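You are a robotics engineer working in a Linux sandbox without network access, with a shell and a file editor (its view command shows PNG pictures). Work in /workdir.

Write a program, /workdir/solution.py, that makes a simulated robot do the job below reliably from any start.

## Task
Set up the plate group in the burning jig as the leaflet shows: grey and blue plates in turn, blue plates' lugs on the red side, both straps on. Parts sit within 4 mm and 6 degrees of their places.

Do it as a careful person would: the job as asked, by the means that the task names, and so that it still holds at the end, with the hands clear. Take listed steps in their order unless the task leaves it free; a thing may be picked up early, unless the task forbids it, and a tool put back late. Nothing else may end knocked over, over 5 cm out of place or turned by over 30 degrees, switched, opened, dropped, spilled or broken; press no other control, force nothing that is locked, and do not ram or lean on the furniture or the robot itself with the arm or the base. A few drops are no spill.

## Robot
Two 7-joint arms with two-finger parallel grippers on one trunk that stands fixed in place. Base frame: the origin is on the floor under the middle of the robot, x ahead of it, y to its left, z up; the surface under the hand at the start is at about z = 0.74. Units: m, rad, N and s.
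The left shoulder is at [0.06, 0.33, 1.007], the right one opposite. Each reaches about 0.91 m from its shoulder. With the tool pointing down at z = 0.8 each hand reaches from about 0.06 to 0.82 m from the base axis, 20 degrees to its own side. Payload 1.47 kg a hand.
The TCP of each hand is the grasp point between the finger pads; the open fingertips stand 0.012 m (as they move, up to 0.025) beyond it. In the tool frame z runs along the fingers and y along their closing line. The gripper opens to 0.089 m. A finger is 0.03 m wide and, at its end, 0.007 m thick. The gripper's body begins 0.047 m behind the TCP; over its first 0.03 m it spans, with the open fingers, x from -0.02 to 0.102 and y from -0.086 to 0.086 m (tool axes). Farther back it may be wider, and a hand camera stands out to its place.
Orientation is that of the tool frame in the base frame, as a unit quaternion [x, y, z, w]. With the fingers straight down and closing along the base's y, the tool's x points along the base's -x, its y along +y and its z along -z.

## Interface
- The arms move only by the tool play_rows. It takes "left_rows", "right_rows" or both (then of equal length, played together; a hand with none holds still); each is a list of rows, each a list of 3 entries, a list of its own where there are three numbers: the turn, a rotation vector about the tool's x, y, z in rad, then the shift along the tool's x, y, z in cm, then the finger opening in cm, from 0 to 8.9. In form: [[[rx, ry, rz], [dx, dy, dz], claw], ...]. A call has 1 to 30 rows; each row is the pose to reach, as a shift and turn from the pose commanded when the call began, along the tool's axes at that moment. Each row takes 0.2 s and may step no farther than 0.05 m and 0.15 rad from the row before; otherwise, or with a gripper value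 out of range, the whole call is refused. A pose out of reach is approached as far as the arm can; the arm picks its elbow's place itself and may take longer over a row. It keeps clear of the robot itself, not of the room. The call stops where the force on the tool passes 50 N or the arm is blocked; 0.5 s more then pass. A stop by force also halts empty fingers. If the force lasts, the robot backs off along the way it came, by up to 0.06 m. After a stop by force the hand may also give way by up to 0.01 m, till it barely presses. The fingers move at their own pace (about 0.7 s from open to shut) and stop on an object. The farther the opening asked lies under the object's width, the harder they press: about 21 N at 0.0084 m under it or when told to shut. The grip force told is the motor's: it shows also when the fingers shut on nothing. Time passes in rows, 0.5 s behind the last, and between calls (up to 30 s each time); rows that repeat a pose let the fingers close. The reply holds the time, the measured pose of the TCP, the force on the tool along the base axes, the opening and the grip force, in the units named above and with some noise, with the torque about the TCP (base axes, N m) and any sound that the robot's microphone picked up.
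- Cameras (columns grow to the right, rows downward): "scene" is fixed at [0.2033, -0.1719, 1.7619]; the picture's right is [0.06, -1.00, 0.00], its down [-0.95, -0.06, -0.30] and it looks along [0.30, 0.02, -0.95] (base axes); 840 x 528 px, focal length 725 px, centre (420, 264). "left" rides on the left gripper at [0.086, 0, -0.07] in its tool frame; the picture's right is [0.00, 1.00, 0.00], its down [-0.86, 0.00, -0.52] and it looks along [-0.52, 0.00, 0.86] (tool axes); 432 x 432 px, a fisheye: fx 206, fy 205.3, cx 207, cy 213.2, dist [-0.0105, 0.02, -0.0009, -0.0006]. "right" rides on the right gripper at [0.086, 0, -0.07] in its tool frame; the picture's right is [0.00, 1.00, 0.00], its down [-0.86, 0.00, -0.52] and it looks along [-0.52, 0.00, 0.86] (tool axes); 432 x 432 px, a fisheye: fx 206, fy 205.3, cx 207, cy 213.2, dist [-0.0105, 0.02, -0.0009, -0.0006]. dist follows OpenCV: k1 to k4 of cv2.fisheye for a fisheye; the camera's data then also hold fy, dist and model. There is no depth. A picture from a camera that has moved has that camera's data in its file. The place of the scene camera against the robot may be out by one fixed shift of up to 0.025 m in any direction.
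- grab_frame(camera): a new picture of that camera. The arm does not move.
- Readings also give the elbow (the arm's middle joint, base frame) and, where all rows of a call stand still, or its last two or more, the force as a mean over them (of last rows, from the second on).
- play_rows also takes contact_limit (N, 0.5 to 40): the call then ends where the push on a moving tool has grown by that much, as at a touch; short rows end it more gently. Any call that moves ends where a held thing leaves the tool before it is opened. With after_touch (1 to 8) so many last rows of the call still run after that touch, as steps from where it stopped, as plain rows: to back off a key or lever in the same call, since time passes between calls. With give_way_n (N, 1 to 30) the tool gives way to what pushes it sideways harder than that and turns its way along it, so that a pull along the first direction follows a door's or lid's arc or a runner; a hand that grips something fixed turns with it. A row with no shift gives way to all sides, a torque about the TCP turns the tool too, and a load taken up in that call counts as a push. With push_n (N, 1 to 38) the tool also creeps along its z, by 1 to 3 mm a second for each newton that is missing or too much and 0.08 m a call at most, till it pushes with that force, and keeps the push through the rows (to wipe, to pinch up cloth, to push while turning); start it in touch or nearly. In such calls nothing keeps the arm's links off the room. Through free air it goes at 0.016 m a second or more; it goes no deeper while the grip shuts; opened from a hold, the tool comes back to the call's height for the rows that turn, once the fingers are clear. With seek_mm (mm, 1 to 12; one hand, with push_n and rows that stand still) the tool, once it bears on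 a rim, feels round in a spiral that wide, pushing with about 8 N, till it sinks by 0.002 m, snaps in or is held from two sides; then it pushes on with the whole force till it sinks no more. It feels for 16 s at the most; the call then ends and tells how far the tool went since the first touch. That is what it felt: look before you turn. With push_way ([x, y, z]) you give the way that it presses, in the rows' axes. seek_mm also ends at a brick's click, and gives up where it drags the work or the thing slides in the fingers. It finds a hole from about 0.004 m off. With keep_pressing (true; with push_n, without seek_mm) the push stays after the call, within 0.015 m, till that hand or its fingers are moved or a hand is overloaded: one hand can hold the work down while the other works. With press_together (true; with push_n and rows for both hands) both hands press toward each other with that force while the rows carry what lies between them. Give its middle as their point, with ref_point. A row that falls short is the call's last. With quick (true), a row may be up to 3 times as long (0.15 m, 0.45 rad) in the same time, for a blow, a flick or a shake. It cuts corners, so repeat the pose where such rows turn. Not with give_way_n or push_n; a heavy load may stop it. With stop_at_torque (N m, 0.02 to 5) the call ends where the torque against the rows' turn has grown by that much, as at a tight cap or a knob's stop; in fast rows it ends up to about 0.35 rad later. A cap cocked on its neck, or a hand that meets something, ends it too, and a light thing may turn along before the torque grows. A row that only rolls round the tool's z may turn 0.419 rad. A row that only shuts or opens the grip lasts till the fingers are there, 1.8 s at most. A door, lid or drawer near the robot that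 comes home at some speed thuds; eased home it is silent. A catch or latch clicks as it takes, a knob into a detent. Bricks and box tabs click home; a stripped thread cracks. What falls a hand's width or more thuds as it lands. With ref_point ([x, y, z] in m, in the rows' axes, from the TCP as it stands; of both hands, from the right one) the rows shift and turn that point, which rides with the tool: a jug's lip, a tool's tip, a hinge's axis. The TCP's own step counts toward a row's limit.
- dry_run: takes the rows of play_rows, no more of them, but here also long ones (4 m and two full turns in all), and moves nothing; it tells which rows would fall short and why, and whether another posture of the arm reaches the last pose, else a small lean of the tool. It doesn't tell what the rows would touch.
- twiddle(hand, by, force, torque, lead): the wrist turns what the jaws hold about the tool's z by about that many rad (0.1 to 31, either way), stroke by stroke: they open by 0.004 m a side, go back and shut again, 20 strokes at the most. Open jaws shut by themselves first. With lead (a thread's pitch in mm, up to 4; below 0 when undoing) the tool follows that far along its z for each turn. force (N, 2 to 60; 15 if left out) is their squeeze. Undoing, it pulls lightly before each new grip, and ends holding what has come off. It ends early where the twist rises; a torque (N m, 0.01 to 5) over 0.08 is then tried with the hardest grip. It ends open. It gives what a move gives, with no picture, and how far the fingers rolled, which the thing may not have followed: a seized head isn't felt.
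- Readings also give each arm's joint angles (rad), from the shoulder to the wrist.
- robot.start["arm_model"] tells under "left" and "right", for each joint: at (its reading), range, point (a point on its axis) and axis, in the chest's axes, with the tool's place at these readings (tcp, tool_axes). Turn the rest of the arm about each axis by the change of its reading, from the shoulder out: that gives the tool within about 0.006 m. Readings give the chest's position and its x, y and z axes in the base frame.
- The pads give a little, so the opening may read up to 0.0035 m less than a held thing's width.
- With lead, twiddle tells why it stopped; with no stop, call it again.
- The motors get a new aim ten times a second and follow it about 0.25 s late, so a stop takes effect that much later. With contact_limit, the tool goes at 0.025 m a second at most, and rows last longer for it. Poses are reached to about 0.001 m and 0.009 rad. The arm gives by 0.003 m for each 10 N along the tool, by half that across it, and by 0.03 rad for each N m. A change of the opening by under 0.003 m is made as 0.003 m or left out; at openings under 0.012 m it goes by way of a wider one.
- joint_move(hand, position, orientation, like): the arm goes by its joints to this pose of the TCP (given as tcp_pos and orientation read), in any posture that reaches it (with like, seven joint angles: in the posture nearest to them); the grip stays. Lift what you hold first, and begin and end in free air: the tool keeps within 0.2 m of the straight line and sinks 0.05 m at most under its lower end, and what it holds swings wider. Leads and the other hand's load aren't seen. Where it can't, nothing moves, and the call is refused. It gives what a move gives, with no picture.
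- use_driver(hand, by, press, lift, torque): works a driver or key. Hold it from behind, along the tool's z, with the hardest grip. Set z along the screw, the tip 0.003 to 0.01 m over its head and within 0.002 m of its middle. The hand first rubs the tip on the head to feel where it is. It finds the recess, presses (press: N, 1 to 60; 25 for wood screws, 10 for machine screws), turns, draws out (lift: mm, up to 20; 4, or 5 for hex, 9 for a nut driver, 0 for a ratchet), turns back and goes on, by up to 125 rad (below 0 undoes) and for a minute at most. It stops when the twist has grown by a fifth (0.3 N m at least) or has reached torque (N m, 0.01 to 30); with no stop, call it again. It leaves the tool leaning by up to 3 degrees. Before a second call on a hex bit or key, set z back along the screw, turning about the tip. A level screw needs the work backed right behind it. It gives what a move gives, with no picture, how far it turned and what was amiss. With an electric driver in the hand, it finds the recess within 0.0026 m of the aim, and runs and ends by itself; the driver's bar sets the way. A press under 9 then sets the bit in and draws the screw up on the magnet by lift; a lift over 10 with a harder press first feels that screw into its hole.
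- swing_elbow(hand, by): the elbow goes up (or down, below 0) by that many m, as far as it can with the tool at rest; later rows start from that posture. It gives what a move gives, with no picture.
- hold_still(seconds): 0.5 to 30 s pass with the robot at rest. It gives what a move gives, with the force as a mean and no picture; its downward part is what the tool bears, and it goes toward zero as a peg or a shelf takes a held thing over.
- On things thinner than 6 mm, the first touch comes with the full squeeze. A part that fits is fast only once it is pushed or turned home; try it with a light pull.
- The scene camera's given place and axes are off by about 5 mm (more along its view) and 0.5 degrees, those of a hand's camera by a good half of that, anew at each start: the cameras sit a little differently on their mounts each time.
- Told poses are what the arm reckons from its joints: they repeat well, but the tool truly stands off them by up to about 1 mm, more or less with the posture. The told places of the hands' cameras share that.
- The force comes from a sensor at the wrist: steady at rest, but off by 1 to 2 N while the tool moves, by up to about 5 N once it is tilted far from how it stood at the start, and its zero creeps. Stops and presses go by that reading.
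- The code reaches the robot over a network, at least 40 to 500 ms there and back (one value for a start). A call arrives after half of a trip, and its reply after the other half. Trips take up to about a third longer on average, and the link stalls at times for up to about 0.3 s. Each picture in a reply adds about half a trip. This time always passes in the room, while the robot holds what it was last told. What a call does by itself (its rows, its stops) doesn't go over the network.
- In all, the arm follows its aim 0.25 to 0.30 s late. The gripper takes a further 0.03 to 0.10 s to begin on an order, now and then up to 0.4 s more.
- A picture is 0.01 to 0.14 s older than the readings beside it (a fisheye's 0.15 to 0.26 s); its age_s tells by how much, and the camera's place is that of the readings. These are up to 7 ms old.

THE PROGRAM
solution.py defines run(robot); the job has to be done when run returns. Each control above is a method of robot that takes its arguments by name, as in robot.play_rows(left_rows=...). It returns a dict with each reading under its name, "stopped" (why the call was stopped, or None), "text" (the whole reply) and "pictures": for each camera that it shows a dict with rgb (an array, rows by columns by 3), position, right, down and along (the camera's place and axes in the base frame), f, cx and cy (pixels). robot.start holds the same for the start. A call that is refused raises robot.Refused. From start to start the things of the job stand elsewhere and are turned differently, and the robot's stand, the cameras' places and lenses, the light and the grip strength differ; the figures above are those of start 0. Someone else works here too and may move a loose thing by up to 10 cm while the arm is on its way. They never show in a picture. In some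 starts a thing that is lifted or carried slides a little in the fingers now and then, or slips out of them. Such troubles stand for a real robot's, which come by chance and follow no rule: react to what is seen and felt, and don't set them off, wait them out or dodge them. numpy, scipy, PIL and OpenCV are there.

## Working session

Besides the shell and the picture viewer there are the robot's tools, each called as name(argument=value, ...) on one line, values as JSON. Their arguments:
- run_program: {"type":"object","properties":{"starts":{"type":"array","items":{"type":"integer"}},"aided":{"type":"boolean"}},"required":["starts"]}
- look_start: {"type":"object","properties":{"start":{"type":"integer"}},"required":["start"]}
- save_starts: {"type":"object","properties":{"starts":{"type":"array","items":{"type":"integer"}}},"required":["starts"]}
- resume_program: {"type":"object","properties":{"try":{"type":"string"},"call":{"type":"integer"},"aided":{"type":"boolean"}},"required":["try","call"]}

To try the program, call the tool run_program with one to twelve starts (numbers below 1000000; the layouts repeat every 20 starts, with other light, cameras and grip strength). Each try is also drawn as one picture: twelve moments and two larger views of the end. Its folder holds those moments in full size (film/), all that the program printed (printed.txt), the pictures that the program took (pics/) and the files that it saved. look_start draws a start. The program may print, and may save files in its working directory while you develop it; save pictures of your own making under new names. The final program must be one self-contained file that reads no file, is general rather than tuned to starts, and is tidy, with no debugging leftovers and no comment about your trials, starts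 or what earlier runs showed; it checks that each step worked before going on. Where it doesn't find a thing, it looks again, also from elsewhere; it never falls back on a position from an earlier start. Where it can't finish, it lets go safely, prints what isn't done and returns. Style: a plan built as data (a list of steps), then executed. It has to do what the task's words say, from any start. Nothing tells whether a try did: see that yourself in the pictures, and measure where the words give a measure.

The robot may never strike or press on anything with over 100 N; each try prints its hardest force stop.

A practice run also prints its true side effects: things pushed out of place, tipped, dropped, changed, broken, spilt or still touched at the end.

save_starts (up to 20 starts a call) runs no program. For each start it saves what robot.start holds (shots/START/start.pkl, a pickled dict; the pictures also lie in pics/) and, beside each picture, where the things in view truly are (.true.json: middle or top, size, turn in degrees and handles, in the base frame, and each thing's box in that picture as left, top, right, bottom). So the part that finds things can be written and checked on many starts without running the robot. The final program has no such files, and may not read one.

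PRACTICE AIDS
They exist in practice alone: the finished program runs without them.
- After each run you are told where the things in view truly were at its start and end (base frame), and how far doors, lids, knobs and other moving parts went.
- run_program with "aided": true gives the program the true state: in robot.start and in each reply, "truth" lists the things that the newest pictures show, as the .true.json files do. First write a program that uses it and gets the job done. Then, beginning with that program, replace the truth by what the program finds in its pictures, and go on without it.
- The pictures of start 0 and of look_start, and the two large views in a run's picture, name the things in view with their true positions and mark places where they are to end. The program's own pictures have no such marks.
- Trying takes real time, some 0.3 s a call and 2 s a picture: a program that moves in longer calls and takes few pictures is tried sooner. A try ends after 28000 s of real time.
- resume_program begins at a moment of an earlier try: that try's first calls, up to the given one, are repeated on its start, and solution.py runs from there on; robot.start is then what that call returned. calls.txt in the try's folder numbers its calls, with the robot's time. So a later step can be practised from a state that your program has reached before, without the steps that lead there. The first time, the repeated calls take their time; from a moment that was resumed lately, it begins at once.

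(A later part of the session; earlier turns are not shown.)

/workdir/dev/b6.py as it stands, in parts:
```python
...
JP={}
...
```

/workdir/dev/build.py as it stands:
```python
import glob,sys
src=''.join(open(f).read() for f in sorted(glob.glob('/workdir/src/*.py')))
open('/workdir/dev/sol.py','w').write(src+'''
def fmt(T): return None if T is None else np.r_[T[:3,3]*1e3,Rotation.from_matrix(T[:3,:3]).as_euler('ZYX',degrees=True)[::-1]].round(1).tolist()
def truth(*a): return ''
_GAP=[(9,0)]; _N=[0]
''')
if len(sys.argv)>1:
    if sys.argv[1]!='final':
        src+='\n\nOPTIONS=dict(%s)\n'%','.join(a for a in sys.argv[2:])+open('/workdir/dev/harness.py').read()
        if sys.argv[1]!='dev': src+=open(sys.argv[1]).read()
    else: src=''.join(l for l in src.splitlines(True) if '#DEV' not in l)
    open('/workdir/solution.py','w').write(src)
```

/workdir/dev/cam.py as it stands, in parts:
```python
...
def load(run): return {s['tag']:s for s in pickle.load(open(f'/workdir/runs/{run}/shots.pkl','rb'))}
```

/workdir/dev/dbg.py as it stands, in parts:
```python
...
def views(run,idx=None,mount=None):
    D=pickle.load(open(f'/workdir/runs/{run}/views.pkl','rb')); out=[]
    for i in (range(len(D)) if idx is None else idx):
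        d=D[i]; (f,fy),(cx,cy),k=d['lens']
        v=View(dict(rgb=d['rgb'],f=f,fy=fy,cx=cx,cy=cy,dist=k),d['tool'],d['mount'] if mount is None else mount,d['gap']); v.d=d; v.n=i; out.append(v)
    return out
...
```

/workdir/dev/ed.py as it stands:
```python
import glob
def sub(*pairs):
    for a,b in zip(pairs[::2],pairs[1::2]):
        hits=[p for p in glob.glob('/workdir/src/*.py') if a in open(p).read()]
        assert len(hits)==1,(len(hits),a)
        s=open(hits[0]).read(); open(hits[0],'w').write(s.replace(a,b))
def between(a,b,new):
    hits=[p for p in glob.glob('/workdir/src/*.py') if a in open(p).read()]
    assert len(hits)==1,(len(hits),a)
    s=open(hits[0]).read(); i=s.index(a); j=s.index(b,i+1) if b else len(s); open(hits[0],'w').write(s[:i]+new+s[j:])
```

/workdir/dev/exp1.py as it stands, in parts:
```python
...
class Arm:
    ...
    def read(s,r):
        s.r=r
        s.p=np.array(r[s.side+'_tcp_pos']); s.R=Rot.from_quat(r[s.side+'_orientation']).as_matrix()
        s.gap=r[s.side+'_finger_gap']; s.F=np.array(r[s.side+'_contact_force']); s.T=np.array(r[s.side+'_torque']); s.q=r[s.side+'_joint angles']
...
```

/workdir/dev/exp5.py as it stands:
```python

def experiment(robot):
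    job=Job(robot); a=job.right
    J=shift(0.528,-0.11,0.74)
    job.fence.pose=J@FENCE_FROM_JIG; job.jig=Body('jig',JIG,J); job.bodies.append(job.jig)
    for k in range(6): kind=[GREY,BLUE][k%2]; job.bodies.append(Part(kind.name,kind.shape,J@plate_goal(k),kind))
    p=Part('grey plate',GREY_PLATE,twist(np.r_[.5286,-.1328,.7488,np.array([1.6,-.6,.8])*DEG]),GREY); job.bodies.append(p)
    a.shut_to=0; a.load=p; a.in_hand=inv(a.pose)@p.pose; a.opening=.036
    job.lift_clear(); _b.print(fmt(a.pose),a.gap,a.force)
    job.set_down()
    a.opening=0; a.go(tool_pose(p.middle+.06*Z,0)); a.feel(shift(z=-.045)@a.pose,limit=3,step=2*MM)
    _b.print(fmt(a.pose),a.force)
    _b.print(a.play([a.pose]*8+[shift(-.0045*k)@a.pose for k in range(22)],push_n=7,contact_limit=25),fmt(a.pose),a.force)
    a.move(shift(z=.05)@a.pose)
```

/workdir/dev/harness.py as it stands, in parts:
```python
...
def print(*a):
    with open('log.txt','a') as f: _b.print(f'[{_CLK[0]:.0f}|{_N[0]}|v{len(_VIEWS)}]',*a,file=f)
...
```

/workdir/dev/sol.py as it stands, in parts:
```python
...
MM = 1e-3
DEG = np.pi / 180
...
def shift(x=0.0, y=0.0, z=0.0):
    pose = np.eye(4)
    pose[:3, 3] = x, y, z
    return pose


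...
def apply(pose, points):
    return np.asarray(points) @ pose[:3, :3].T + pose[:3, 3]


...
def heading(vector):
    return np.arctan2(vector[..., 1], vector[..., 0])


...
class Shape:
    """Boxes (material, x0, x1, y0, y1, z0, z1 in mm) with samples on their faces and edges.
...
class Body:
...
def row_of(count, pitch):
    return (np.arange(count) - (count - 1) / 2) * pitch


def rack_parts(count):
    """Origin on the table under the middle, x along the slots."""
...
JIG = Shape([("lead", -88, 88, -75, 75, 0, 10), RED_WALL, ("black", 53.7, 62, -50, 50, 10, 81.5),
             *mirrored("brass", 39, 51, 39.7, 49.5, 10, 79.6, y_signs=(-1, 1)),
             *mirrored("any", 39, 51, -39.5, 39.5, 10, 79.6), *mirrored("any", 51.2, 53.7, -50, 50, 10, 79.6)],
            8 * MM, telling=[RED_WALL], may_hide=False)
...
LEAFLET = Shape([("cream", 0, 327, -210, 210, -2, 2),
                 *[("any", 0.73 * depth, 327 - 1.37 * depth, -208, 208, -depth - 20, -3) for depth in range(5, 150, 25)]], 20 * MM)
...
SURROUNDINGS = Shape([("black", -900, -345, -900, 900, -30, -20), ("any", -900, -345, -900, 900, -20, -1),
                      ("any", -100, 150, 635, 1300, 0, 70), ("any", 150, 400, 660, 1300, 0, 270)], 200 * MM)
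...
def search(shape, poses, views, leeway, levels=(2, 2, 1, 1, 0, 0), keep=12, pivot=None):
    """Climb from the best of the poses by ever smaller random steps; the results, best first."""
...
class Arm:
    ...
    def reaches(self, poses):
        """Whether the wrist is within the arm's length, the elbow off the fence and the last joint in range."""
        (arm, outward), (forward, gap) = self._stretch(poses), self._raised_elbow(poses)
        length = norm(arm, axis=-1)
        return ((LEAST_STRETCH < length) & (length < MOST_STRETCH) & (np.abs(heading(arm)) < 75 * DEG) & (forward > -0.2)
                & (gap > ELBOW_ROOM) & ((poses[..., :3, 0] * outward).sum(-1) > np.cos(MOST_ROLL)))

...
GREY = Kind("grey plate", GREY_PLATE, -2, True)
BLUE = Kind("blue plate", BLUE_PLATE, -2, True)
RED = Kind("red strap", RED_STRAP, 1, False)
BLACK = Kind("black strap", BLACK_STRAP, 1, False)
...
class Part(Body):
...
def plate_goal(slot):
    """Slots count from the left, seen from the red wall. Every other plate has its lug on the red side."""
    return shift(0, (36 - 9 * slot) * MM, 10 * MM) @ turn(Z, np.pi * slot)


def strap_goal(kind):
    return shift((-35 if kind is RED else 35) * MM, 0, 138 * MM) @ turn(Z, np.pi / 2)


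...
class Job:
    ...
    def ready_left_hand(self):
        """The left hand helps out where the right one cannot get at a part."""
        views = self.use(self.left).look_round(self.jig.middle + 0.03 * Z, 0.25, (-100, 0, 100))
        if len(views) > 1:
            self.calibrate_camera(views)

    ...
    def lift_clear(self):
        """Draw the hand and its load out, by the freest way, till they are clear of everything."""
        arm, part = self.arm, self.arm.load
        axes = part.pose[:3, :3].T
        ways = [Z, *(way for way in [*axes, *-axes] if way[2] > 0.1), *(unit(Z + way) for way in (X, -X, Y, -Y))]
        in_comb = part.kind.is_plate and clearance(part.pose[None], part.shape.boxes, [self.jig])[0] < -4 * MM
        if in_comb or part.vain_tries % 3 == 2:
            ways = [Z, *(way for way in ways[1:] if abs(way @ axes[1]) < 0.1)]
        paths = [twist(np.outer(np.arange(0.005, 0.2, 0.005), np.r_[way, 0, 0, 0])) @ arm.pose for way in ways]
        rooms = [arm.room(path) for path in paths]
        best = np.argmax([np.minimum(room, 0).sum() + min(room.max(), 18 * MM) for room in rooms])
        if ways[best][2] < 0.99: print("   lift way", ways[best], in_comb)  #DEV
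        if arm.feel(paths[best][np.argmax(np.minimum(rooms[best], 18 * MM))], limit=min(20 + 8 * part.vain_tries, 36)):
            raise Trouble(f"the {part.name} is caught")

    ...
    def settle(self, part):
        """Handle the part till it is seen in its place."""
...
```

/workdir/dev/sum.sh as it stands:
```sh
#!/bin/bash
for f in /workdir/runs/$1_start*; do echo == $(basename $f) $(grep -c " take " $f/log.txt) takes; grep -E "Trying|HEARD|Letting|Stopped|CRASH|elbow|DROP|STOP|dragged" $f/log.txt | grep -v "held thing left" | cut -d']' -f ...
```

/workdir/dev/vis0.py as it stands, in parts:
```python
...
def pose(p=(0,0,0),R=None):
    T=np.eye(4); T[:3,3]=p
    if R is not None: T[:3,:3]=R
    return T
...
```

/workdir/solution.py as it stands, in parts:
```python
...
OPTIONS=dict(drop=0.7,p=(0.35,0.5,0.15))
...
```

run_program(starts=[62,53,57,59], aided=true)

```text
start 62: the program ran to its end; ended at 1805 s after 784 calls; force stops 0; side effects: none; picture: runs/036_start62/film.png
truly, at the start (base frame, m): pasted negative plate middle [0.603, 0.065, 0.816], turned 0.0 degrees; pasted negative plate middle [0.603, 0.033, 0.816], turned 0.0 degrees; pasted negative plate middle [0.603, -0.007, 0.816], turned 0.0 degrees; pasted negative plate middle [0.603, -0.043, 0.816], turned 0.0 degrees; pasted negative plate middle [0.603, -0.075, 0.816], turned 0.0 degrees; black-tipped post strap middle [0.557, 0.177, 0.759], turned -129.0 degrees; enveloped positive plate middle [0.603, -0.348, 0.816], turned 0.0 degrees; enveloped positive plate middle [0.603, -0.38, 0.816], turned 0.0 degrees; enveloped positive plate middle [0.603, -0.42, 0.816], turned 0.0 degrees; enveloped positive plate middle [0.603, -0.456, 0.816], turned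 0.0 degrees; red-tipped post strap middle [0.719, -0.46, 0.759], turned 86.0 degrees; insert middle [0.594, 0.605, 0.78], turned -90.0 degrees; burnt insert middle [0.6, 0.45, 0.76], turned -90.0 degrees; insert middle [0.594, 0.68, 0.78], turned -90.0 degrees; insert middle [0.656, 0.605, 0.78], turned 90.0 degrees; insert middle [0.656, 0.68, 0.78], turned 90.0 degrees
truly, at the end (base frame, m): pasted negative plate middle [0.629, -0.246, 0.818], turned 0.0 degrees; pasted negative plate middle [0.629, -0.228, 0.818], turned 0.0 degrees; pasted negative plate middle [0.629, -0.21, 0.818], turned 0.0 degrees; pasted negative plate middle [0.629, -0.192, 0.818], turned 0.0 degrees; pasted negative plate middle [0.629, -0.174, 0.818], turned 0.0 degrees; black-tipped post strap middle [0.664, -0.21, 0.897], turned 90.0 degrees; enveloped positive plate middle [0.629, -0.183, 0.818], turned -180.0 degrees; enveloped positive plate middle [0.629, -0.201, 0.818], turned 180.0 degrees; enveloped positive plate middle [0.628, -0.219, 0.818], turned -180.0 degrees; enveloped positive plate middle [0.627, -0.237, 0.818], turned 180.0 degrees; red-tipped post strap middle [0.595, -0.21, 0.897], turned -91.0 degrees; insert middle [0.594, 0.605, 0.78], turned -90.0 degrees; burnt insert middle [0.6, 0.45, 0.76], turned -90.0 degrees; insert middle [0.594, 0.68, 0.78], turned -90.0 degrees; insert middle [0.656, 0.605, 0.78], turned 90.0 degrees; insert middle [0.656, 0.68, 0.78], turned 90.0 degrees

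start 53: the program ran to its end; ended at 1843 s after 809 calls; force stops 0; side effects: none; picture: runs/036_start53/film.png
truly, at the start (base frame, m): pasted negative plate middle [0.503, 0.115, 0.816], turned 0.0 degrees; pasted negative plate middle [0.503, 0.083, 0.816], turned 0.0 degrees; pasted negative plate middle [0.503, 0.043, 0.816], turned 0.0 degrees; pasted negative plate middle [0.503, 0.007, 0.816], turned 0.0 degrees; pasted negative plate middle [0.503, -0.025, 0.816], turned 0.0 degrees; black-tipped post strap middle [0.403, 0.204, 0.759], turned -53.0 degrees; enveloped positive plate middle [0.503, -0.298, 0.816], turned 0.0 degrees; enveloped positive plate middle [0.503, -0.33, 0.816], turned 0.0 degrees; enveloped positive plate middle [0.503, -0.37, 0.816], turned 0.0 degrees; enveloped positive plate middle [0.503, -0.406, 0.816], turned 0.0 degrees; red-tipped post strap middle [0.486, -0.542, 0.759], turned 35.0 degrees; leaflet middle [0.751, -0.227, 0.873], turned -97.0 degrees
truly, at the end (base frame, m): pasted negative plate middle [0.529, -0.196, 0.818], turned 0.0 degrees; pasted negative plate middle [0.529, -0.178, 0.818], turned 0.0 degrees; pasted negative plate middle [0.529, -0.16, 0.818], turned 0.0 degrees; pasted negative plate middle [0.529, -0.142, 0.818], turned 0.0 degrees; pasted negative plate middle [0.529, -0.124, 0.818], turned 0.0 degrees; black-tipped post strap middle [0.564, -0.159, 0.897], turned -90.0 degrees; enveloped positive plate middle [0.527, -0.133, 0.818], turned 180.0 degrees; enveloped positive plate middle [0.527, -0.151, 0.818], turned 180.0 degrees; enveloped positive plate middle [0.528, -0.169, 0.818], turned 180.0 degrees; enveloped positive plate middle [0.528,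 -0.187, 0.818], turned -180.0 degrees; red-tipped post strap middle [0.494, -0.16, 0.897], turned -89.0 degrees; burnt insert middle [0.5, 0.5, 0.76], turned -90.0 degrees

start 57: the program ran to its end; ended at 1482 s after 749 calls; force stops 0; side effects: none; picture: runs/036_start57/film.png
truly, at the start (base frame, m): pasted negative plate middle [0.553, 0.065, 0.816], turned 0.0 degrees; pasted negative plate middle [0.553, 0.033, 0.816], turned 0.0 degrees; pasted negative plate middle [0.553, -0.007, 0.816], turned 0.0 degrees; pasted negative plate middle [0.553, -0.043, 0.816], turned 0.0 degrees; pasted negative plate middle [0.553, -0.075, 0.816], turned 0.0 degrees; black-tipped post strap middle [0.461, 0.205, 0.759], turned -71.0 degrees; enveloped positive plate middle [0.553, -0.348, 0.816], turned 0.0 degrees; enveloped positive plate middle [0.553, -0.38, 0.816], turned 0.0 degrees; enveloped positive plate middle [0.553, -0.42, 0.816], turned 0.0 degrees; enveloped positive plate middle [0.553, -0.456, 0.816], turned 0.0 degrees; red-tipped post strap middle [0.427, -0.544, 0.759], turned -80.0 degrees
truly, at the end (base frame, m): pasted negative plate middle [0.579, -0.246, 0.818], turned 0.0 degrees; pasted negative plate middle [0.578, -0.229, 0.818], turned 0.0 degrees; pasted negative plate middle [0.579, -0.21, 0.818], turned 0.0 degrees; pasted negative plate middle [0.579, -0.192, 0.818], turned 0.0 degrees; pasted negative plate middle [0.578, -0.175, 0.818], turned 0.0 degrees; black-tipped post strap middle [0.613, -0.209, 0.897], turned -90.0 degrees; enveloped positive plate middle [0.578, -0.183, 0.818], turned -180.0 degrees; enveloped positive plate middle [0.578, -0.201, 0.818], turned 180.0 degrees; enveloped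 positive plate middle [0.577, -0.219, 0.818], turned 180.0 degrees; enveloped positive plate middle [0.578, -0.237, 0.818], turned 180.0 degrees; red-tipped post strap middle [0.544, -0.211, 0.897], turned 89.0 degrees; burnt insert middle [0.55, 0.45, 0.76], turned -90.0 degrees

start 59: the program ran to its end; ended at 1703 s after 737 calls; force stops 0; side effects: burn positive0 is still touched; picture: runs/036_start59/film.png
truly, at the start (base frame, m): pasted negative plate middle [0.553, 0.015, 0.816], turned 0.0 degrees; pasted negative plate middle [0.553, -0.017, 0.816], turned 0.0 degrees; pasted negative plate middle [0.553, -0.057, 0.816], turned 0.0 degrees; pasted negative plate middle [0.553, -0.093, 0.816], turned 0.0 degrees; pasted negative plate middle [0.553, -0.125, 0.816], turned 0.0 degrees; black-tipped post strap middle [0.649, 0.144, 0.759], turned -106.0 degrees; enveloped positive plate middle [0.553, -0.398, 0.816], turned 0.0 degrees; enveloped positive plate middle [0.553, -0.43, 0.816], turned 0.0 degrees; enveloped positive plate middle [0.553, -0.47, 0.816], turned 0.0 degrees; enveloped positive plate middle [0.553, -0.506, 0.816], turned 0.0 degrees; red-tipped post strap middle [0.496, -0.608, 0.759], turned -131.0 degrees; leaflet middle [0.818, -0.278, 0.873], turned -99.0 degrees
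truly, at the end (base frame, m): pasted negative plate middle [0.553, 0.015, 0.816], turned 0.0 degrees; pasted negative plate middle [0.553, -0.017, 0.816], turned 0.0 degrees; pasted negative plate middle [0.553, -0.057, 0.816], turned 0.0 degrees; pasted negative plate middle [0.553, -0.093, 0.816], turned 0.0 degrees; pasted negative plate middle [0.578, -0.224, 0.818], turned 0.0 degrees; black-tipped post strap middle [0.649, 0.144, 0.759], turned -106.0 degrees; enveloped positive plate middle [0.153, -0.248, 0.742], turned 45.0 degrees; enveloped positive plate middle [0.553, -0.43, 0.816], turned 0.0 degrees; enveloped positive plate middle [0.553, -0.47, 0.816], turned 0.0 degrees; enveloped positive plate middle [0.553, -0.506, 0.816], turned 0.0 degrees; red-tipped post strap middle [0.496, -0.608, 0.759], turned -131.0 degrees; insert middle [0.544, 0.555, 0.78], turned -90.0 degrees; insert middle [0.544, 0.63, 0.78], turned -90.0 degrees; burnt insert middle [0.55, 0.4, 0.76], turned -90.0 degrees; insert middle [0.544, 0.705, 0.78], turned -90.0 degrees
```

```bash
cd /workdir; dev/sum.sh 036 | grep -v -E "elbow halt|DROP"; grep -h -E "forecast|LEAFLET|lift way" runs/036*/log.txt | cut -c1-170 | head -20
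```

```text
== 036_start53 26 takes
      2     HEARD ['heard: thud']
      1     dragged
      6  Trying again: induced drop.
      1  Trying again: the black strap slipped out of the fingers.
      1  Trying again: the blue plate slipped out of the fingers.
      4  Trying again: the grey plate slipped out of the fingers.
      1  elbow [(0.143, 437)] [((0.05), 352)] real 2719 cpu 498
== 036_start57 25 takes
      1     HEARD ['heard: thud']
      6  Trying again: induced drop.
      1  Trying again: the blue plate slipped out of the fingers.
      2  Trying again: the grey plate slipped out of the fingers.
      1  Trying again: the red strap slipped out of the fingers.
      1  elbow [(0.117, 112)] [((0.054), 7)] real 2340 cpu 420
== 036_start59 6 takes
      1     HEARD ['heard: thud']
     11     dragged
      1  Stopped: the blue plate could not be put in its place. Not done: put a blue plate in slot 2; put a grey plate
      2  Trying again: induced drop.
      8  Trying again: neither hand can get at the blue plate.
      1  Trying again: the right hand was stopped on its way.
      1  elbow [(0.237, 249)] [((0.034), 249)] real 2892 cpu 595
== 036_start62 22 takes
      1     HEARD ['heard: thud']
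      4     dragged
      7  Trying again: induced drop.
      1  Trying again: the grey plate is not where it was.
      1  elbow [(0.095, 685)] [((0.081), 48)] real 2726 cpu 498
[564|239|v55]    gap forecast [123.75  84.13] [62.22] 3 [-2.72  0.92  2.87  2.81 -0.19  1.44  2.09]
[640|273|v62]    gap forecast [126.05  89.38] [43.5] 17 [-2.46  0.95  2.62  2.95 -0.39  1.31  0.36]
[707|301|v68]    gap forecast [127.72  88.77] [42.1] 17 [-2.45  0.95  2.61  2.95 -0.39  1.31  0.36]
[750|318|v71]    gap forecast [148.07  75.88] [58.56] 17 [-2.1   0.97  2.49  2.62 -0.43  1.59  0.52]
[778|329|v74]    gap forecast [127.32  89.52] [45.52] 17 [-2.46  0.94  2.63  2.95 -0.38  1.31  0.34]
[847|357|v80]    gap forecast [129.11  87.95] [42.96] 17 [-2.44  0.95  2.62  2.95 -0.39  1.32  0.35]
[876|366|v82]    gap forecast [157.36  95.34] [41.39] 30 [-2.05  0.91  1.77  2.94 -0.89  1.27  0.7 ]
[892|377|v83]    gap forecast [149.21  78.04] [61.03] 17 [-2.09  0.96  2.5   2.61 -0.41  1.59  0.51]
[948|400|v88]    gap forecast [177.55 137.68] [95.53] 14 [-2.44  0.7   2.63  2.54 -0.26  1.66  2.11]
[1013|428|v94]    gap forecast [177.   125.89] [95.5] 14 [-2.43  0.7   2.63  2.54 -0.26  1.67  2.11]
[834|366|v81]    lift way [0.71 0.   0.71] True
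[1231|528|v119]    LEAFLET moved [799.0, -255.2, 740.1, 0.0, -54.0, -11.4] [798.4, -247.8, 740.1, 0.0, -54.0, -11.2]
```

```bash
cd /workdir; grep -v -E "fit leaflet|forecast|halt|   seek" runs/036_start59/log.txt | awk '/STEP put a blue plate in slot 2/{f=1} f' | cut -c1-150 | head -52; grep -v "fit leaflet" runs/036_start62/log.txt | grep -B3 -A3 "lift way" | cut -c1-150
```

```text
[370|167|v36] STEP put a blue plate in slot 2
[376|170|v37]    fit blue plate [552.9, -395.6, 747.6, 2.4, -0.1, -0.4] [0.76 0.99] 1 TRUE [0.3 0.5 0.4] y0 t2
[376|170|v37]    take right 0.022 hold [35.0, 0.0, 139.7, 180.0, 0.0, 90.0] lean 2
[381|172|v37]    gap 0.0219 [-0.5  0.1  0.4]
[396|178|v37] DROP blue plate [577.4, -249.7, 841.1, 0.0, -0.2, 179.7]
[396|178|v37] Trying again: induced drop.
[470|207|v46]    examine blue plate [1016.5, 13.4, 872.5, 174.0, -8.6, 93.5] [0.23 0.41] 3 TRUE [-470.  -454.    10.3] y0 t2 0.01
[520|225|v52]    examine blue plate [902.1, 29.3, 957.3, 77.2, -74.9, 6.1] [0.32 0.77] 3 TRUE [-341.7 -391.8 -145.2] y0 t2 0.0
[577|250|v58]    examine blue plate [210.6, -354.0, 742.4, -89.8, -0.1, 24.1] [0.82 1.  ] 3 TRUE [ 0.2  1.  -0.6] y24 t90 0.0
[600|255|v58]    dragged [0.1 0. ] [0.9 0.6 0.2]
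[645|278|v64]    examine blue plate [212.6, -353.0, 742.3, -89.5, -0.1, 25.0] [0.84 1.  ] 3 TRUE [-0.9  1.4 -0.8] y25 t90 0.0
[665|282|v64]    dragged [0.09 0.05] [1.1 0.4 0.3]
[713|306|v70]    examine blue plate [212.9, -352.2, 741.8, -89.2, 0.0, 25.4] [0.81 1.  ] 3 TRUE [-0.7  0.8 -0.7] y25 t90 0.0
[737|310|v70]    dragged [0.05 0.  ] [-9.2 -1.5 16.1]
[784|334|v76]    examine blue plate [213.1, -351.5, 741.9, -89.3, -0.2, 25.8] [0.81 1.  ] 3 TRUE [-0.5  1.3 -0.8] y26 t90 0.0
[807|338|v76]    dragged [0.03 0.04] [-2.  -6.  12.3]
[853|362|v82]    examine blue plate [213.4, -350.0, 742.1, -89.3, -0.2, 26.7] [0.8 1. ] 3 TRUE [ 0.1  1.2 -0.9] y27 t90 0.0
[876|366|v82]    dragged [-0.04 -0.03] [3.2 0.4 4.1]
[877|367|v82] Trying again: the right hand was stopped on its way.
[922|392|v88]    examine blue plate [203.5, -352.8, 742.0, -89.5, 0.2, 23.2] [0.79 1.  ] 3 TRUE [-0.8  1.3 -0.6] y23 t90 0.0
[941|396|v88]    dragged [0.1 0. ] [1.1 0.6 0.3]
[987|420|v94]    examine blue plate [203.5, -352.3, 741.7, -89.3, 0.1, 23.4] [0.82 1.  ] 3 TRUE [-0.6  0.9 -0.6] y23 t90 0.0
[1006|424|v94]    dragged [0.09 0.05] [1.9 0.9 0. ]
[1050|448|v100]    examine blue plate [207.0, -348.5, 742.2, -89.4, -0.1, 26.5] [0.84 1.  ] 3 TRUE [-0.7  0.6 -0.9] y27 t90 0.0
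[1073|452|v100]    dragged [-0.02  0.04] [ 2.6 -1.8  4.4]
[1116|475|v106]    examine blue plate [203.9, -334.4, 742.5, -89.7, 0.1, 30.1] [0.85 1.  ] 3 TRUE [-0.9  0.6 -0.8] y30 t90 0.0
[1135|479|v106]    dragged [0.1 0. ] [1.3 0.3 0.1]
[1176|501|v112]    examine blue plate [205.4, -333.0, 742.6, -89.9, -0.1, 30.9] [0.82 1.  ] 3 TRUE [-0.5  0.7 -0.8] y31 t90 0.0
[1195|505|v112]    dragged [0.09 0.05] [ 0.6 -0.3  0.2]
[1236|527|v118]    examine blue plate [206.8, -330.9, 742.5, -89.6, -0.0, 32.3] [0.83 1.  ] 3 TRUE [-0.4  0.5 -1. ] y32 t90 0.0
[1259|531|v118]    dragged [-0.02  0.04] [ 3.1 -1.3  4.2]
[1300|553|v124]    examine blue plate [198.9, -306.3, 742.5, -89.6, 0.1, 40.3] [0.85 1.  ] 3 TRUE [-0.9  0.4 -0.9] y40 t90 0.0
[1300|553|v124] Trying again: neither hand can get at the blue plate.
[1347|575|v130]    examine blue plate [199.4, -305.0, 742.6, -89.7, -0.1, 40.8] [0.84 1.  ] 3 TRUE [-0.9  0.6 -0.9] y41 t90 0.0
[1347|575|v130] Trying again: neither hand can get at the blue plate.
[1398|598|v136]    examine blue plate [200.3, -303.9, 742.8, -89.9, -0.1, 41.4] [0.83 1.  ] 3 TRUE [-1.3  0.9 -1. ] y41 t90 0.0
[1398|598|v136] Trying again: neither hand can get at the blue plate.
[1448|621|v142]    examine blue plate [200.5, -302.7, 742.7, -89.8, 0.0, 42.0] [0.83 1.  ] 3 TRUE [-1.   0.2 -1. ] y42 t90 0.0
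[1448|621|v142] Trying again: neither hand can get at the blue plate.
[1500|644|v148]    examine blue plate [201.1, -301.6, 742.7, -89.7, 0.1, 42.5] [0.85 1.  ] 3 TRUE [-1.1  0.5 -1.1] y42 t90 0.0
[1500|644|v148] Trying again: neither hand can get at the blue plate.
[1550|666|v154]    examine blue plate [201.6, -300.1, 742.5, -89.6, 0.0, 43.3] [0.84 1.  ] 3 TRUE [-1.   0.6 -0.9] y43 t90 0.0
[1550|666|v154] Trying again: neither hand can get at the blue plate.
[1600|688|v160]    examine blue plate [201.6, -299.2, 742.5, -89.8, 0.1, 43.7] [0.84 1.  ] 3 TRUE [-0.6  1.1 -0.8] y43 t90 0.0
[1600|688|v160] Trying again: neither hand can get at the blue plate.
[1649|711|v166]    examine blue plate [202.3, -298.0, 742.5, -89.5, 0.1, 44.3] [0.83 1.  ] 3 TRUE [-1.8  0.3 -1. ] y44 t90 0.0
[1649|711|v166] Trying again: neither hand can get at the blue plate.
[1692|733|v172]    examine blue plate [202.0, -296.8, 742.5, -89.8, 0.2, 44.9] [0.84 1.  ] 3 TRUE [-1.   0.6 -0.8] y45 t90 0.0
[1692|733|v172] Stopped: the blue plate could not be put in its place. Not done: put a blue plate in slot 2; put a grey plate in slot 3; put a blue pl
[1703|737|v172] elbow [(0.237, 249)] [(np.float64(0.034), 249)] real 2892 cpu 595
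[828|364|v81]    fit grey plate [631.5, -209.1, 800.3, -1.2, -8.8, 0.2] [0.79 0.94] 1 TRUE [-0.1 -0.3  0.5] y0 t8
[828|364|v81]    take right 0.022 hold [35.0, -4.0, 139.7, 180.0, 0.0, -90.0] lean 9
[834|366|v81]    gap 0.022 [-0.7  0.4  0.2]
[834|366|v81]    lift way [0.71 0.   0.71] True
[851|373|v82]    fit grey plate [631.8, -225.8, 840.1, -0.3, -1.9, -0.2] [0.79 0.91] 1 TRUE [ 0.5 -0.5 -0.1] y0 t1
[851|373|v82]    in hand [3.8, -0.9, -2.1, -0.2, -2.0, -0.2]
[861|376|v82]    short -0.0 [-2.   1.2  4.4] jig moved [ 0.29 -0.14]
```

```bash
cd /workdir; cat > /tmp/q.py <<'E'
import glob,re,numpy as np
from b6 import JP
from scipy.spatial.transform import Rotation as R
out={'nat':[], 'ind':[]}
for f in sorted(glob.glob('/workdir/runs/*/log.txt')):
    n=f.split('/')[-2]; s=int(n.split('start')[1]); jx,jy=JP[s%20]
    L=open(f).read().split('\n'); kind=None
    for l in L:
        if 'plate slipped out' in l and 'Trying' in l: kind='nat'; d=None
        m=re.search(r'DROP \w+ plate \[([^\]]*)\]',l)
        if m: kind='ind'; d=[float(x) for x in m.group(1).split(',')]
        m=re.search(r'examine (\w+) plate \[([^\]]*)\] \[ *([\d.]+) +([\d.]+)',l)
        if m and kind and min(float(m.group(3)),float(m.group(4)))>.66:
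            p=np.array([float(x) for x in m.group(2).split(',')]); c=p[:3]+R.from_euler('ZYX',p[:2:-1],degrees=True).apply([0,0,56])-[jx*1e3,jy*1e3,740]
            out[kind].append((n,m.group(1),c.round(),None if d is None else (np.array(d[:3])-[jx*1e3,jy*1e3,740]).round())); kind=None
for k,v in out.items():
    x=np.array([a[2][0] for a in v]); print(k,len(v),np.histogram(x,[-600,-350,-300,-250,-200,-150,-100,-50,0,50,100,300])[0])
    for a in v:
        if a[2][0]<-310 or (a[3] is not None and np.linalg.norm((a[2]-a[3])[:2])>150): print('  ',a)
print(sum(a[3][0]>-115 and a[3][2]>90 for a in out['ind']),'induced over jig')
E
/tmp/py /tmp/q.py
```

```text
nat 91 [ 0  0  0 34 21  4  0 22  9  0  1]
ind 113 [ 1 12 10 13 35 15  1 15 11  0  0]
   ('010_start0', 'grey', array([-31., -26.,   6.]), array([-209.,   20.,   54.]))
   ('010_start10', 'grey', array([ 32., -26.,   6.]), array([-212.,   77.,   56.]))
   ('010_start3', 'grey', array([-38., -20.,   7.]), array([-210.,   75.,   56.]))
   ('023_start40', 'blue', array([ -28., -141.,   78.]), array([-178., -136.,   56.]))
   ('023_start40', 'grey', array([ -0., 168.,  78.]), array([-178.,  168.,   54.]))
   ('023_start43', 'blue', array([-314.,  -35.,   49.]), array([-211.,   -7.,   55.]))
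   ('026_start41', 'blue', array([-315.,  -27.,   50.]), array([-89., -25., 103.]))
   ('026_start42', 'grey', array([-307.,   20.,   51.]), array([-91.,  21., 101.]))
   ('026_start44', 'blue', array([-131., -245.,   48.]), array([-220., -124.,   56.]))
   ('026_start44', 'grey', array([-17., 180.,  36.]), array([  0., -35., 102.]))
   ('026_start46', 'blue', array([-293.,   42.,    3.]), array([-90.,  -6., 103.]))
   ('026_start46', 'blue', array([-309.,  -89.,    3.]), array([-70., -25., 102.]))
   ('028_start50', 'blue', array([-244.,    9.,   51.]), array([  1.,  12., 102.]))
   ('028_start50', 'blue', array([-321.,  -59.,    2.]), array([-207.,  -12.,   55.]))
   ('028_start50', 'grey', array([-302.,  -10.,   51.]), array([-90., -15., 102.]))
   ('028_start51', 'blue', array([-289.,  -59.,    3.]), array([-121.,   -8.,  100.]))
   ('028_start51', 'grey', array([-260.,   41.,    3.]), array([-30., -15., 102.]))
   ('028_start52', 'blue', array([-327.,  -23.,   51.]), array([-140.,  -24.,  102.]))
   ('028_start52', 'grey', array([-226.,  -94.,    3.]), array([-59., -32., 102.]))
   ('028_start52', 'blue', array([-211., -214.,    2.]), array([-205.,  -64.,   55.]))
   ('028_start55', 'grey', array([-126., -100.,   20.]), array([ 0., 19., 92.]))
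   ('028_start55', 'blue', array([-321.,   -5.,   50.]), array([-105.,   -5.,  104.]))
   ('028_start55', 'grey', array([-312.,   -7.,   51.]), array([-70., -16., 101.]))
   ('033_start58', 'grey', array([-177.,  -63.,    3.]), array([ -0.,  20., 102.]))
   ('033_start72', 'grey', array([-229.,  -14.,   50.]), array([-29., -14., 102.]))
   ('033_start72', 'grey', array([-318.,  -35.,   49.]), array([-89., -32., 103.]))
   ('033_start72', 'grey', array([-255., -106.,    2.]), array([-29., -50., 103.]))
   ('033_start75', 'blue', array([-328.,   10.,   49.]), array([-91.,  12., 102.]))
   ('036_start53', 'blue', array([-235.,   -5.,   51.]), array([  1.,  -7., 103.]))
   ('036_start53', 'blue', array([-191., -284.,    3.]), array([-207., -127.,   69.]))
   ('036_start57', 'blue', array([-283.,  -61.,    3.]), array([-120.,   -7.,  102.]))
   ('036_start57', 'grey', array([-222.,  302.,    3.]), array([-210.,  103.,   55.]))
   ('036_start59', 'grey', array([-278.,   22.,   51.]), array([-30.,  21., 102.]))
   ('036_start59', 'blue', array([-390.,  -43.,    3.]), array([ -1.,  10., 101.]))
   ('036_start62', 'grey', array([-315., -116.,    3.]), array([ -1., -34., 103.]))
   ('036_start62', 'blue', array([-164.,  -47.,   51.]), array([  0., -44., 102.]))
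44 induced over jig
```

```bash
cd /workdir; cat > /tmp/e.py <<'E'
from ed import *
sub("""        if in_comb or part.vain_tries % 3 == 2:
            ways = [Z, *(way for way in ways[1:] if abs(way @ axes[1]) < 0.1)]
""","""        if in_comb or part.vain_tries % 3 == 2:
            ways = [Z]
""","np.abs(heading(arm)) < 75 * DEG","np.abs(heading(arm) + 5 * DEG * self.sign) < 80 * DEG")
E
/tmp/py /tmp/e.py; python dev/build.py; cat > dev/mkexp.py <<'E'
# writes dev/exp5.py: rebuilds the job as it stood at a view of an earlier try and settles one part
import sys,pickle,numpy as np
run,i,idx,slot=sys.argv[1],int(sys.argv[2]),int(sys.argv[3]),int(sys.argv[4])
D=pickle.load(open(f'/workdir/runs/{run}/views.pkl','rb'))
B=[(n,None if p is None else p.tolist()) for n,p in D[i]['bodies']]
M={d['side']:d['mount'].tolist() for d in D[:i+1]}
for k,(n,p) in enumerate(B): print(k,n,p and np.round(np.array(p)[:3,3],3))
open('/workdir/dev/exp5.py','w').write(f'''

def experiment(robot):
    job=Job(robot); B={B!r}; M={M!r}
    S={{'jig':JIG,'leaflet':LEAFLET,'surroundings':SURROUNDINGS,'blue plate rack':Shape(rack_parts(4),14*MM),'grey plate rack':Shape(rack_parts(5),14*MM)}}
    K={{k.name:k for k in (GREY,BLUE,RED,BLACK)}}
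    job.fence.pose=np.array(B[0][1])
    for n,p in B[1:]:
        p=p and np.array(p)
        job.bodies.append(Part(n,K[n].shape,p,K[n],sure=True) if n in K else Body(n,S[n],p))
        if 'rack' in n: job.slots+=[p@shift(0,y*MM,8*MM) for y in row_of(4+('grey' in n),36)]
    job.jig,job.leaflet=job.bodies[1:3]; job.slots+=[job.jig.pose@plate_goal(s) for s in range(9)]
    job.right.mount=np.array(M['right'])
    if OPTIONS.get('left'): job.ready_left_hand()
    part=job.bodies[{idx}]; part.sure=False; part.goal=plate_goal({slot}) if part.kind.is_plate else strap_goal(part.kind)
    try: job.settle(part)
    except Trouble as t: print('Stopped',t)
''')
E
/tmp/py dev/mkexp.py 036_start59 57 5 1 | head -8; python dev/build.py dev/exp5.py left=1 attempts=5
```

```text
0 fence [ 0.124 -0.816  0.739]
1 jig [ 0.578 -0.26   0.74 ]
2 leaflet [ 0.726 -0.266  0.741]
3 surroundings [ 0.578 -0.26   0.74 ]
4 blue plate rack [ 0.553 -0.45   0.74 ]
5 blue plate [ 0.553 -0.503  0.748]
6 blue plate [ 0.553 -0.468  0.748]
7 blue plate [ 0.553 -0.432  0.748]
```

resume_program(try="036_start59", call=181, aided=true)

```text
start 59: the program ran to its end; ended at 511 s after 52 calls; force stops 0; side effects: burn positive0 is still touched; picture: runs/037_start59/film.png
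truly, at the start (base frame, m): pasted negative plate middle [0.553, 0.015, 0.816], turned 0.0 degrees; pasted negative plate middle [0.553, -0.017, 0.816], turned 0.0 degrees; pasted negative plate middle [0.553, -0.057, 0.816], turned 0.0 degrees; pasted negative plate middle [0.553, -0.093, 0.816], turned 0.0 degrees; pasted negative plate middle [0.553, -0.125, 0.816], turned 0.0 degrees; black-tipped post strap middle [0.649, 0.144, 0.759], turned -106.0 degrees; enveloped positive plate middle [0.553, -0.398, 0.816], turned 0.0 degrees; enveloped positive plate middle [0.553, -0.43, 0.816], turned 0.0 degrees; enveloped positive plate middle [0.553, -0.47, 0.816], turned 0.0 degrees; enveloped positive plate middle [0.553, -0.506, 0.816], turned 0.0 degrees; red-tipped post strap middle [0.496, -0.608, 0.759], turned -131.0 degrees; leaflet middle [0.818, -0.278, 0.873], turned -99.0 degrees
truly, at the end (base frame, m): pasted negative plate middle [0.553, 0.015, 0.816], turned 0.0 degrees; pasted negative plate middle [0.553, -0.017, 0.816], turned 0.0 degrees; pasted negative plate middle [0.553, -0.057, 0.816], turned 0.0 degrees; pasted negative plate middle [0.553, -0.093, 0.816], turned 0.0 degrees; pasted negative plate middle [0.578, -0.224, 0.818], turned 0.0 degrees; black-tipped post strap middle [0.649, 0.144, 0.759], turned -106.0 degrees; enveloped positive plate middle [0.183, -0.291, 0.742], turned 24.0 degrees; enveloped positive plate middle [0.553, -0.43, 0.816], turned 0.0 degrees; enveloped positive plate middle [0.553, -0.47, 0.816], turned 0.0 degrees; enveloped positive plate middle [0.578, -0.233, 0.818], turned 180.0 degrees; red-tipped post strap middle [0.496, -0.608, 0.759], turned -131.0 degrees; leaflet middle [0.818, -0.278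, 0.873], turned -99.0 degrees; insert middle [0.606, 0.555, 0.78], turned 90.0 degrees; burnt insert middle [0.55, 0.4, 0.76], turned -90.0 degrees
```

```bash
cd /workdir; grep -v "fit leaflet" runs/037_start59/log.txt | cut -c1-170
```

```text
[418|12|v3]    jig [577.7, -260.2, 740.0, 0.0, 0.0, 0.0] [-0.76  5.29 -8.91  0.36  2.39  0.79] [0.91 0.91] 3
[436|23|v6]    seek blue plate [554.4, -501.7, 749.0, 2.9, -1.2, 0.5] [0.75 0.73] 3 TRUE [-0.  -0.9 -0.9] y0 t2 0.0
[460|32|v9]    examine blue plate [554.8, -502.9, 748.5, 2.4, -1.3, 0.3] [0.76 0.76] 3 TRUE [-0.3 -0.2 -0.4] y0 t2 0.0
[478|35|v10]    fit blue plate [554.3, -503.0, 748.6, 2.4, -1.2, 0.6] [0.84 0.97] 1 TRUE [ 0.  -0.1 -0.5] y0 t2
[478|35|v10]    take right 0.022 hold [35.0, 0.0, 139.7, 180.0, 0.0, 90.0] lean 3
[483|37|v10]    gap 0.0219 [ 0.5 -0.1  0.3]
[498|44|v11]    fit blue plate [576.5, -241.9, 839.5, -2.2, -0.2, 179.4] [0.83 0.99] 1 TRUE [-0.7 -1.5  1.5] y180 t3
[498|44|v11]    in hand [1.2, -6.5, -2.9, -2.1, -0.3, -0.7]
[508|47|v11]    short -1.5 [-1.2  1.6  2.3] jig moved [0.13 0.11]
[511|50|v12]    fit blue plate [578.2, -232.9, 749.7, -0.2, -0.1, 179.9] [0.68 0.72] 1 TRUE [-0.4  0.2  0.3] y180 t1
[511|50|v12] elbow [(0.092, 41)] [(np.float64(0.156), 42)] real 165 cpu 30
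```

```bash
cd /workdir; /tmp/py dev/mkexp.py 036_start59 57 8 1 | sed -n 9p; python dev/build.py dev/exp5.py left=1 attempts=5
```

```text
8 blue plate [ 0.261 -0.303  0.822]
```

resume_program(try="036_start59", call=181, aided=true)

```text
start 59: the program ran to its end; ended at 728 s after 134 calls; force stops 0; side effects: burn positive0 is still touched; picture: runs/038_start59/film.png
truly, at the start (base frame, m): pasted negative plate middle [0.553, 0.015, 0.816], turned 0.0 degrees; pasted negative plate middle [0.553, -0.017, 0.816], turned 0.0 degrees; pasted negative plate middle [0.553, -0.057, 0.816], turned 0.0 degrees; pasted negative plate middle [0.553, -0.093, 0.816], turned 0.0 degrees; pasted negative plate middle [0.553, -0.125, 0.816], turned 0.0 degrees; black-tipped post strap middle [0.649, 0.144, 0.759], turned -106.0 degrees; enveloped positive plate middle [0.553, -0.398, 0.816], turned 0.0 degrees; enveloped positive plate middle [0.553, -0.43, 0.816], turned 0.0 degrees; enveloped positive plate middle [0.553, -0.47, 0.816], turned 0.0 degrees; enveloped positive plate middle [0.553, -0.506, 0.816], turned 0.0 degrees; red-tipped post strap middle [0.496, -0.608, 0.759], turned -131.0 degrees; leaflet middle [0.818, -0.278, 0.873], turned -99.0 degrees
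truly, at the end (base frame, m): pasted negative plate middle [0.553, 0.015, 0.816], turned 0.0 degrees; pasted negative plate middle [0.553, -0.017, 0.816], turned 0.0 degrees; pasted negative plate middle [0.553, -0.057, 0.816], turned 0.0 degrees; pasted negative plate middle [0.553, -0.093, 0.816], turned 0.0 degrees; pasted negative plate middle [0.578, -0.224, 0.818], turned 0.0 degrees; black-tipped post strap middle [0.649, 0.144, 0.759], turned -106.0 degrees; enveloped positive plate middle [0.174, -0.283, 0.742], turned 28.0 degrees; enveloped positive plate middle [0.553, -0.43, 0.816], turned 0.0 degrees; enveloped positive plate middle [0.553, -0.47, 0.816], turned 0.0 degrees; enveloped positive plate middle [0.553, -0.506, 0.816], turned 0.0 degrees; red-tipped post strap middle [0.496, -0.608, 0.759], turned -131.0 degrees; insert middle [0.606, 0.555, 0.78], turned 90.0 degrees; burnt insert middle [0.55, 0.4, 0.76], turned -90.0 degrees
```

```bash
cd /workdir; grep -v "fit leaflet" runs/038_start59/log.txt | cut -c1-170
```

```text
[418|12|v3]    jig [577.9, -260.1, 740.0, 0.0, 0.0, -0.0] [-0.92  4.94 -9.02 -0.72  2.49  1.27] [0.92 0.92] 3
[434|22|v5]    elbow halt 15 15
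[438|24|v6]    seek blue plate [210.2, -354.5, 742.0, -88.9, -0.1, 23.6] [0.8 1. ] 3 TRUE [ 0.   0.2 -1.3] y24 t90 0.0
[464|34|v9]    examine blue plate [211.7, -354.6, 741.4, -89.0, -0.0, 24.1] [0.84 1.  ] 3 TRUE [-0.9  0.6 -0.6] y24 t90 0.0
[485|39|v9]    dragged [0.1 0. ] [0.8 0.5 1.9]
[500|49|v12]    seek blue plate [211.8, -354.0, 742.6, -88.9, -0.1, 24.2] [0.81 1.  ] 3 TRUE [ 0.1  1.  -1.9] y24 t90 0.0
[525|58|v15]    examine blue plate [212.2, -354.1, 741.4, -88.9, 0.1, 24.4] [0.8 1. ] 3 TRUE [-0.1  1.2 -0.7] y24 t90 0.0
[545|62|v15]    dragged [0.09 0.05] [0.7 0.7 3. ]
[560|72|v18]    seek blue plate [212.2, -353.6, 742.0, -88.5, 0.4, 24.6] [0.82 1.  ] 3 TRUE [ 0.   0.7 -1.8] y25 t90 0.0
[585|81|v21]    examine blue plate [212.7, -353.6, 741.5, -89.0, -0.0, 24.8] [0.83 1.  ] 3 TRUE [-0.2  0.9 -0.7] y25 t90 0.0
[610|85|v21]    dragged [-0.02  0.04] [ 4.3 -2.1  5.3]
[625|95|v24]    seek blue plate [204.9, -345.1, 742.9, -89.1, 0.1, 26.6] [0.81 1.  ] 3 TRUE [-0.5  0.3 -1.9] y27 t90 0.0
[649|104|v27]    examine blue plate [205.5, -345.0, 742.9, -89.9, -0.0, 27.0] [0.82 1.  ] 3 TRUE [-0.6  0.4 -1. ] y27 t90 0.0
[669|108|v27]    dragged [0.1 0. ] [1.1 0.6 2.1]
[684|118|v30]    seek blue plate [205.1, -344.9, 742.9, -89.0, -0.3, 26.7] [0.84 1.  ] 3 TRUE [-0.6  0.2 -2.2] y27 t90 0.0
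[706|127|v33]    examine blue plate [205.2, -345.1, 742.2, -89.2, -0.1, 26.7] [0.81 1.  ] 3 TRUE [-0.6  0.3 -1.2] y27 t90 0.0
[726|131|v33]    dragged [0.09 0.05] [0.5 0.1 1. ]
[728|132|v33] Stopped the blue plate could not be put in its place
[728|132|v33] elbow [(0.209, 23)] [(np.float64(0.058), 23)] real 614 cpu 116
```

```bash
cd /workdir; cat > /tmp/e.py <<'E'
from ed import *
sub("np.abs(heading(arm) + 5 * DEG * self.sign) < 80 * DEG","np.abs(heading(arm)) < 75 * DEG")
E
/tmp/py /tmp/e.py; python dev/build.py final; wc -l solution.py; awk 'length>120' solution.py | wc -l; awk 'length>130' solution.py | wc -l; awk 'length>140' solution.py | wc -l; python - <<'E'
import ast,re,collections
s=open('/workdir/solution.py').read(); t=ast.parse(s)
c=collections.Counter(re.findall(r'[A-Za-z_]\w*',s))
names=set()
for n in ast.walk(t):
    if isinstance(n,(ast.FunctionDef,ast.ClassDef)): names.add(n.name)
    if isinstance(n,ast.Name) and isinstance(n.ctx,ast.Store): names.add(n.id)
    if isinstance(n,ast.Attribute) and isinstance(n.ctx,ast.Store): names.add(n.attr)
    if isinstance(n,ast.alias): names.add(n.asname or n.name)
print([n for n in names if c[n]<2])
E
sed -n 1,45p solution.py; which black ruff flake8 yapf autopep8
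```

```text
1663 solution.py
35
16
4
['force']
"""Set up a battery plate group in the burning jig.

Every thing on the bench is a model made of boxes. The hand cameras find the models' poses by
colour and edges, and the same boxes serve to plan grips and paths. Each part goes through one
loop: look for it, take it, measure it in the hand, set it in, look again.
"""
import itertools
from collections import defaultdict
from contextlib import suppress
from dataclasses import dataclass
from functools import lru_cache

import cv2
import numpy as np
from numpy.linalg import inv, norm
from scipy.spatial.transform import Rotation

MM = 1e-3
DEG = np.pi / 180
TABLE = 0.74
BENCH = np.array([[0.22, -0.72], [0.85, 0.45]])  # the stretch of table that is searched
X, Y, Z = np.eye(3)


class Trouble(Exception):
    """An action did not have the result that it was meant to have."""


# ---------------------------------------------------------------- poses and boxes

def twist(vectors):
    """The 4 x 4 poses for vectors of shift (3) and rotation (3)."""
    vectors = np.asarray(vectors, float)
    flat = vectors.reshape(-1, 6)
    poses = np.tile(np.eye(4), (len(flat), 1, 1))
    poses[:, :3, 3] = flat[:, :3]
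    poses[:, :3, :3] = Rotation.from_rotvec(flat[:, 3:]).as_matrix()
    return poses.reshape(vectors.shape[:-1] + (4, 4))


def untwist(pose):
    return np.r_[pose[:3, 3], Rotation.from_matrix(pose[:3, :3]).as_rotvec()]


def shift(x=0.0, y=0.0, z=0.0):which: no black in (/usr/local/sbin:/usr/local/bin:/usr/sbin:/usr/bin:/sbin:/bin)
which: no ruff in (/usr/local/sbin:/usr/local/bin:/usr/sbin:/usr/bin:/sbin:/bin)
which: no flake8 in (/usr/local/sbin:/usr/local/bin:/usr/sbin:/usr/bin:/sbin:/bin)
which: no yapf in (/usr/local/sbin:/usr/local/bin:/usr/sbin:/usr/bin:/sbin:/bin)
which: no autopep8 in (/usr/local/sbin:/usr/local/bin:/usr/sbin:/usr/bin:/sbin:/bin)
```

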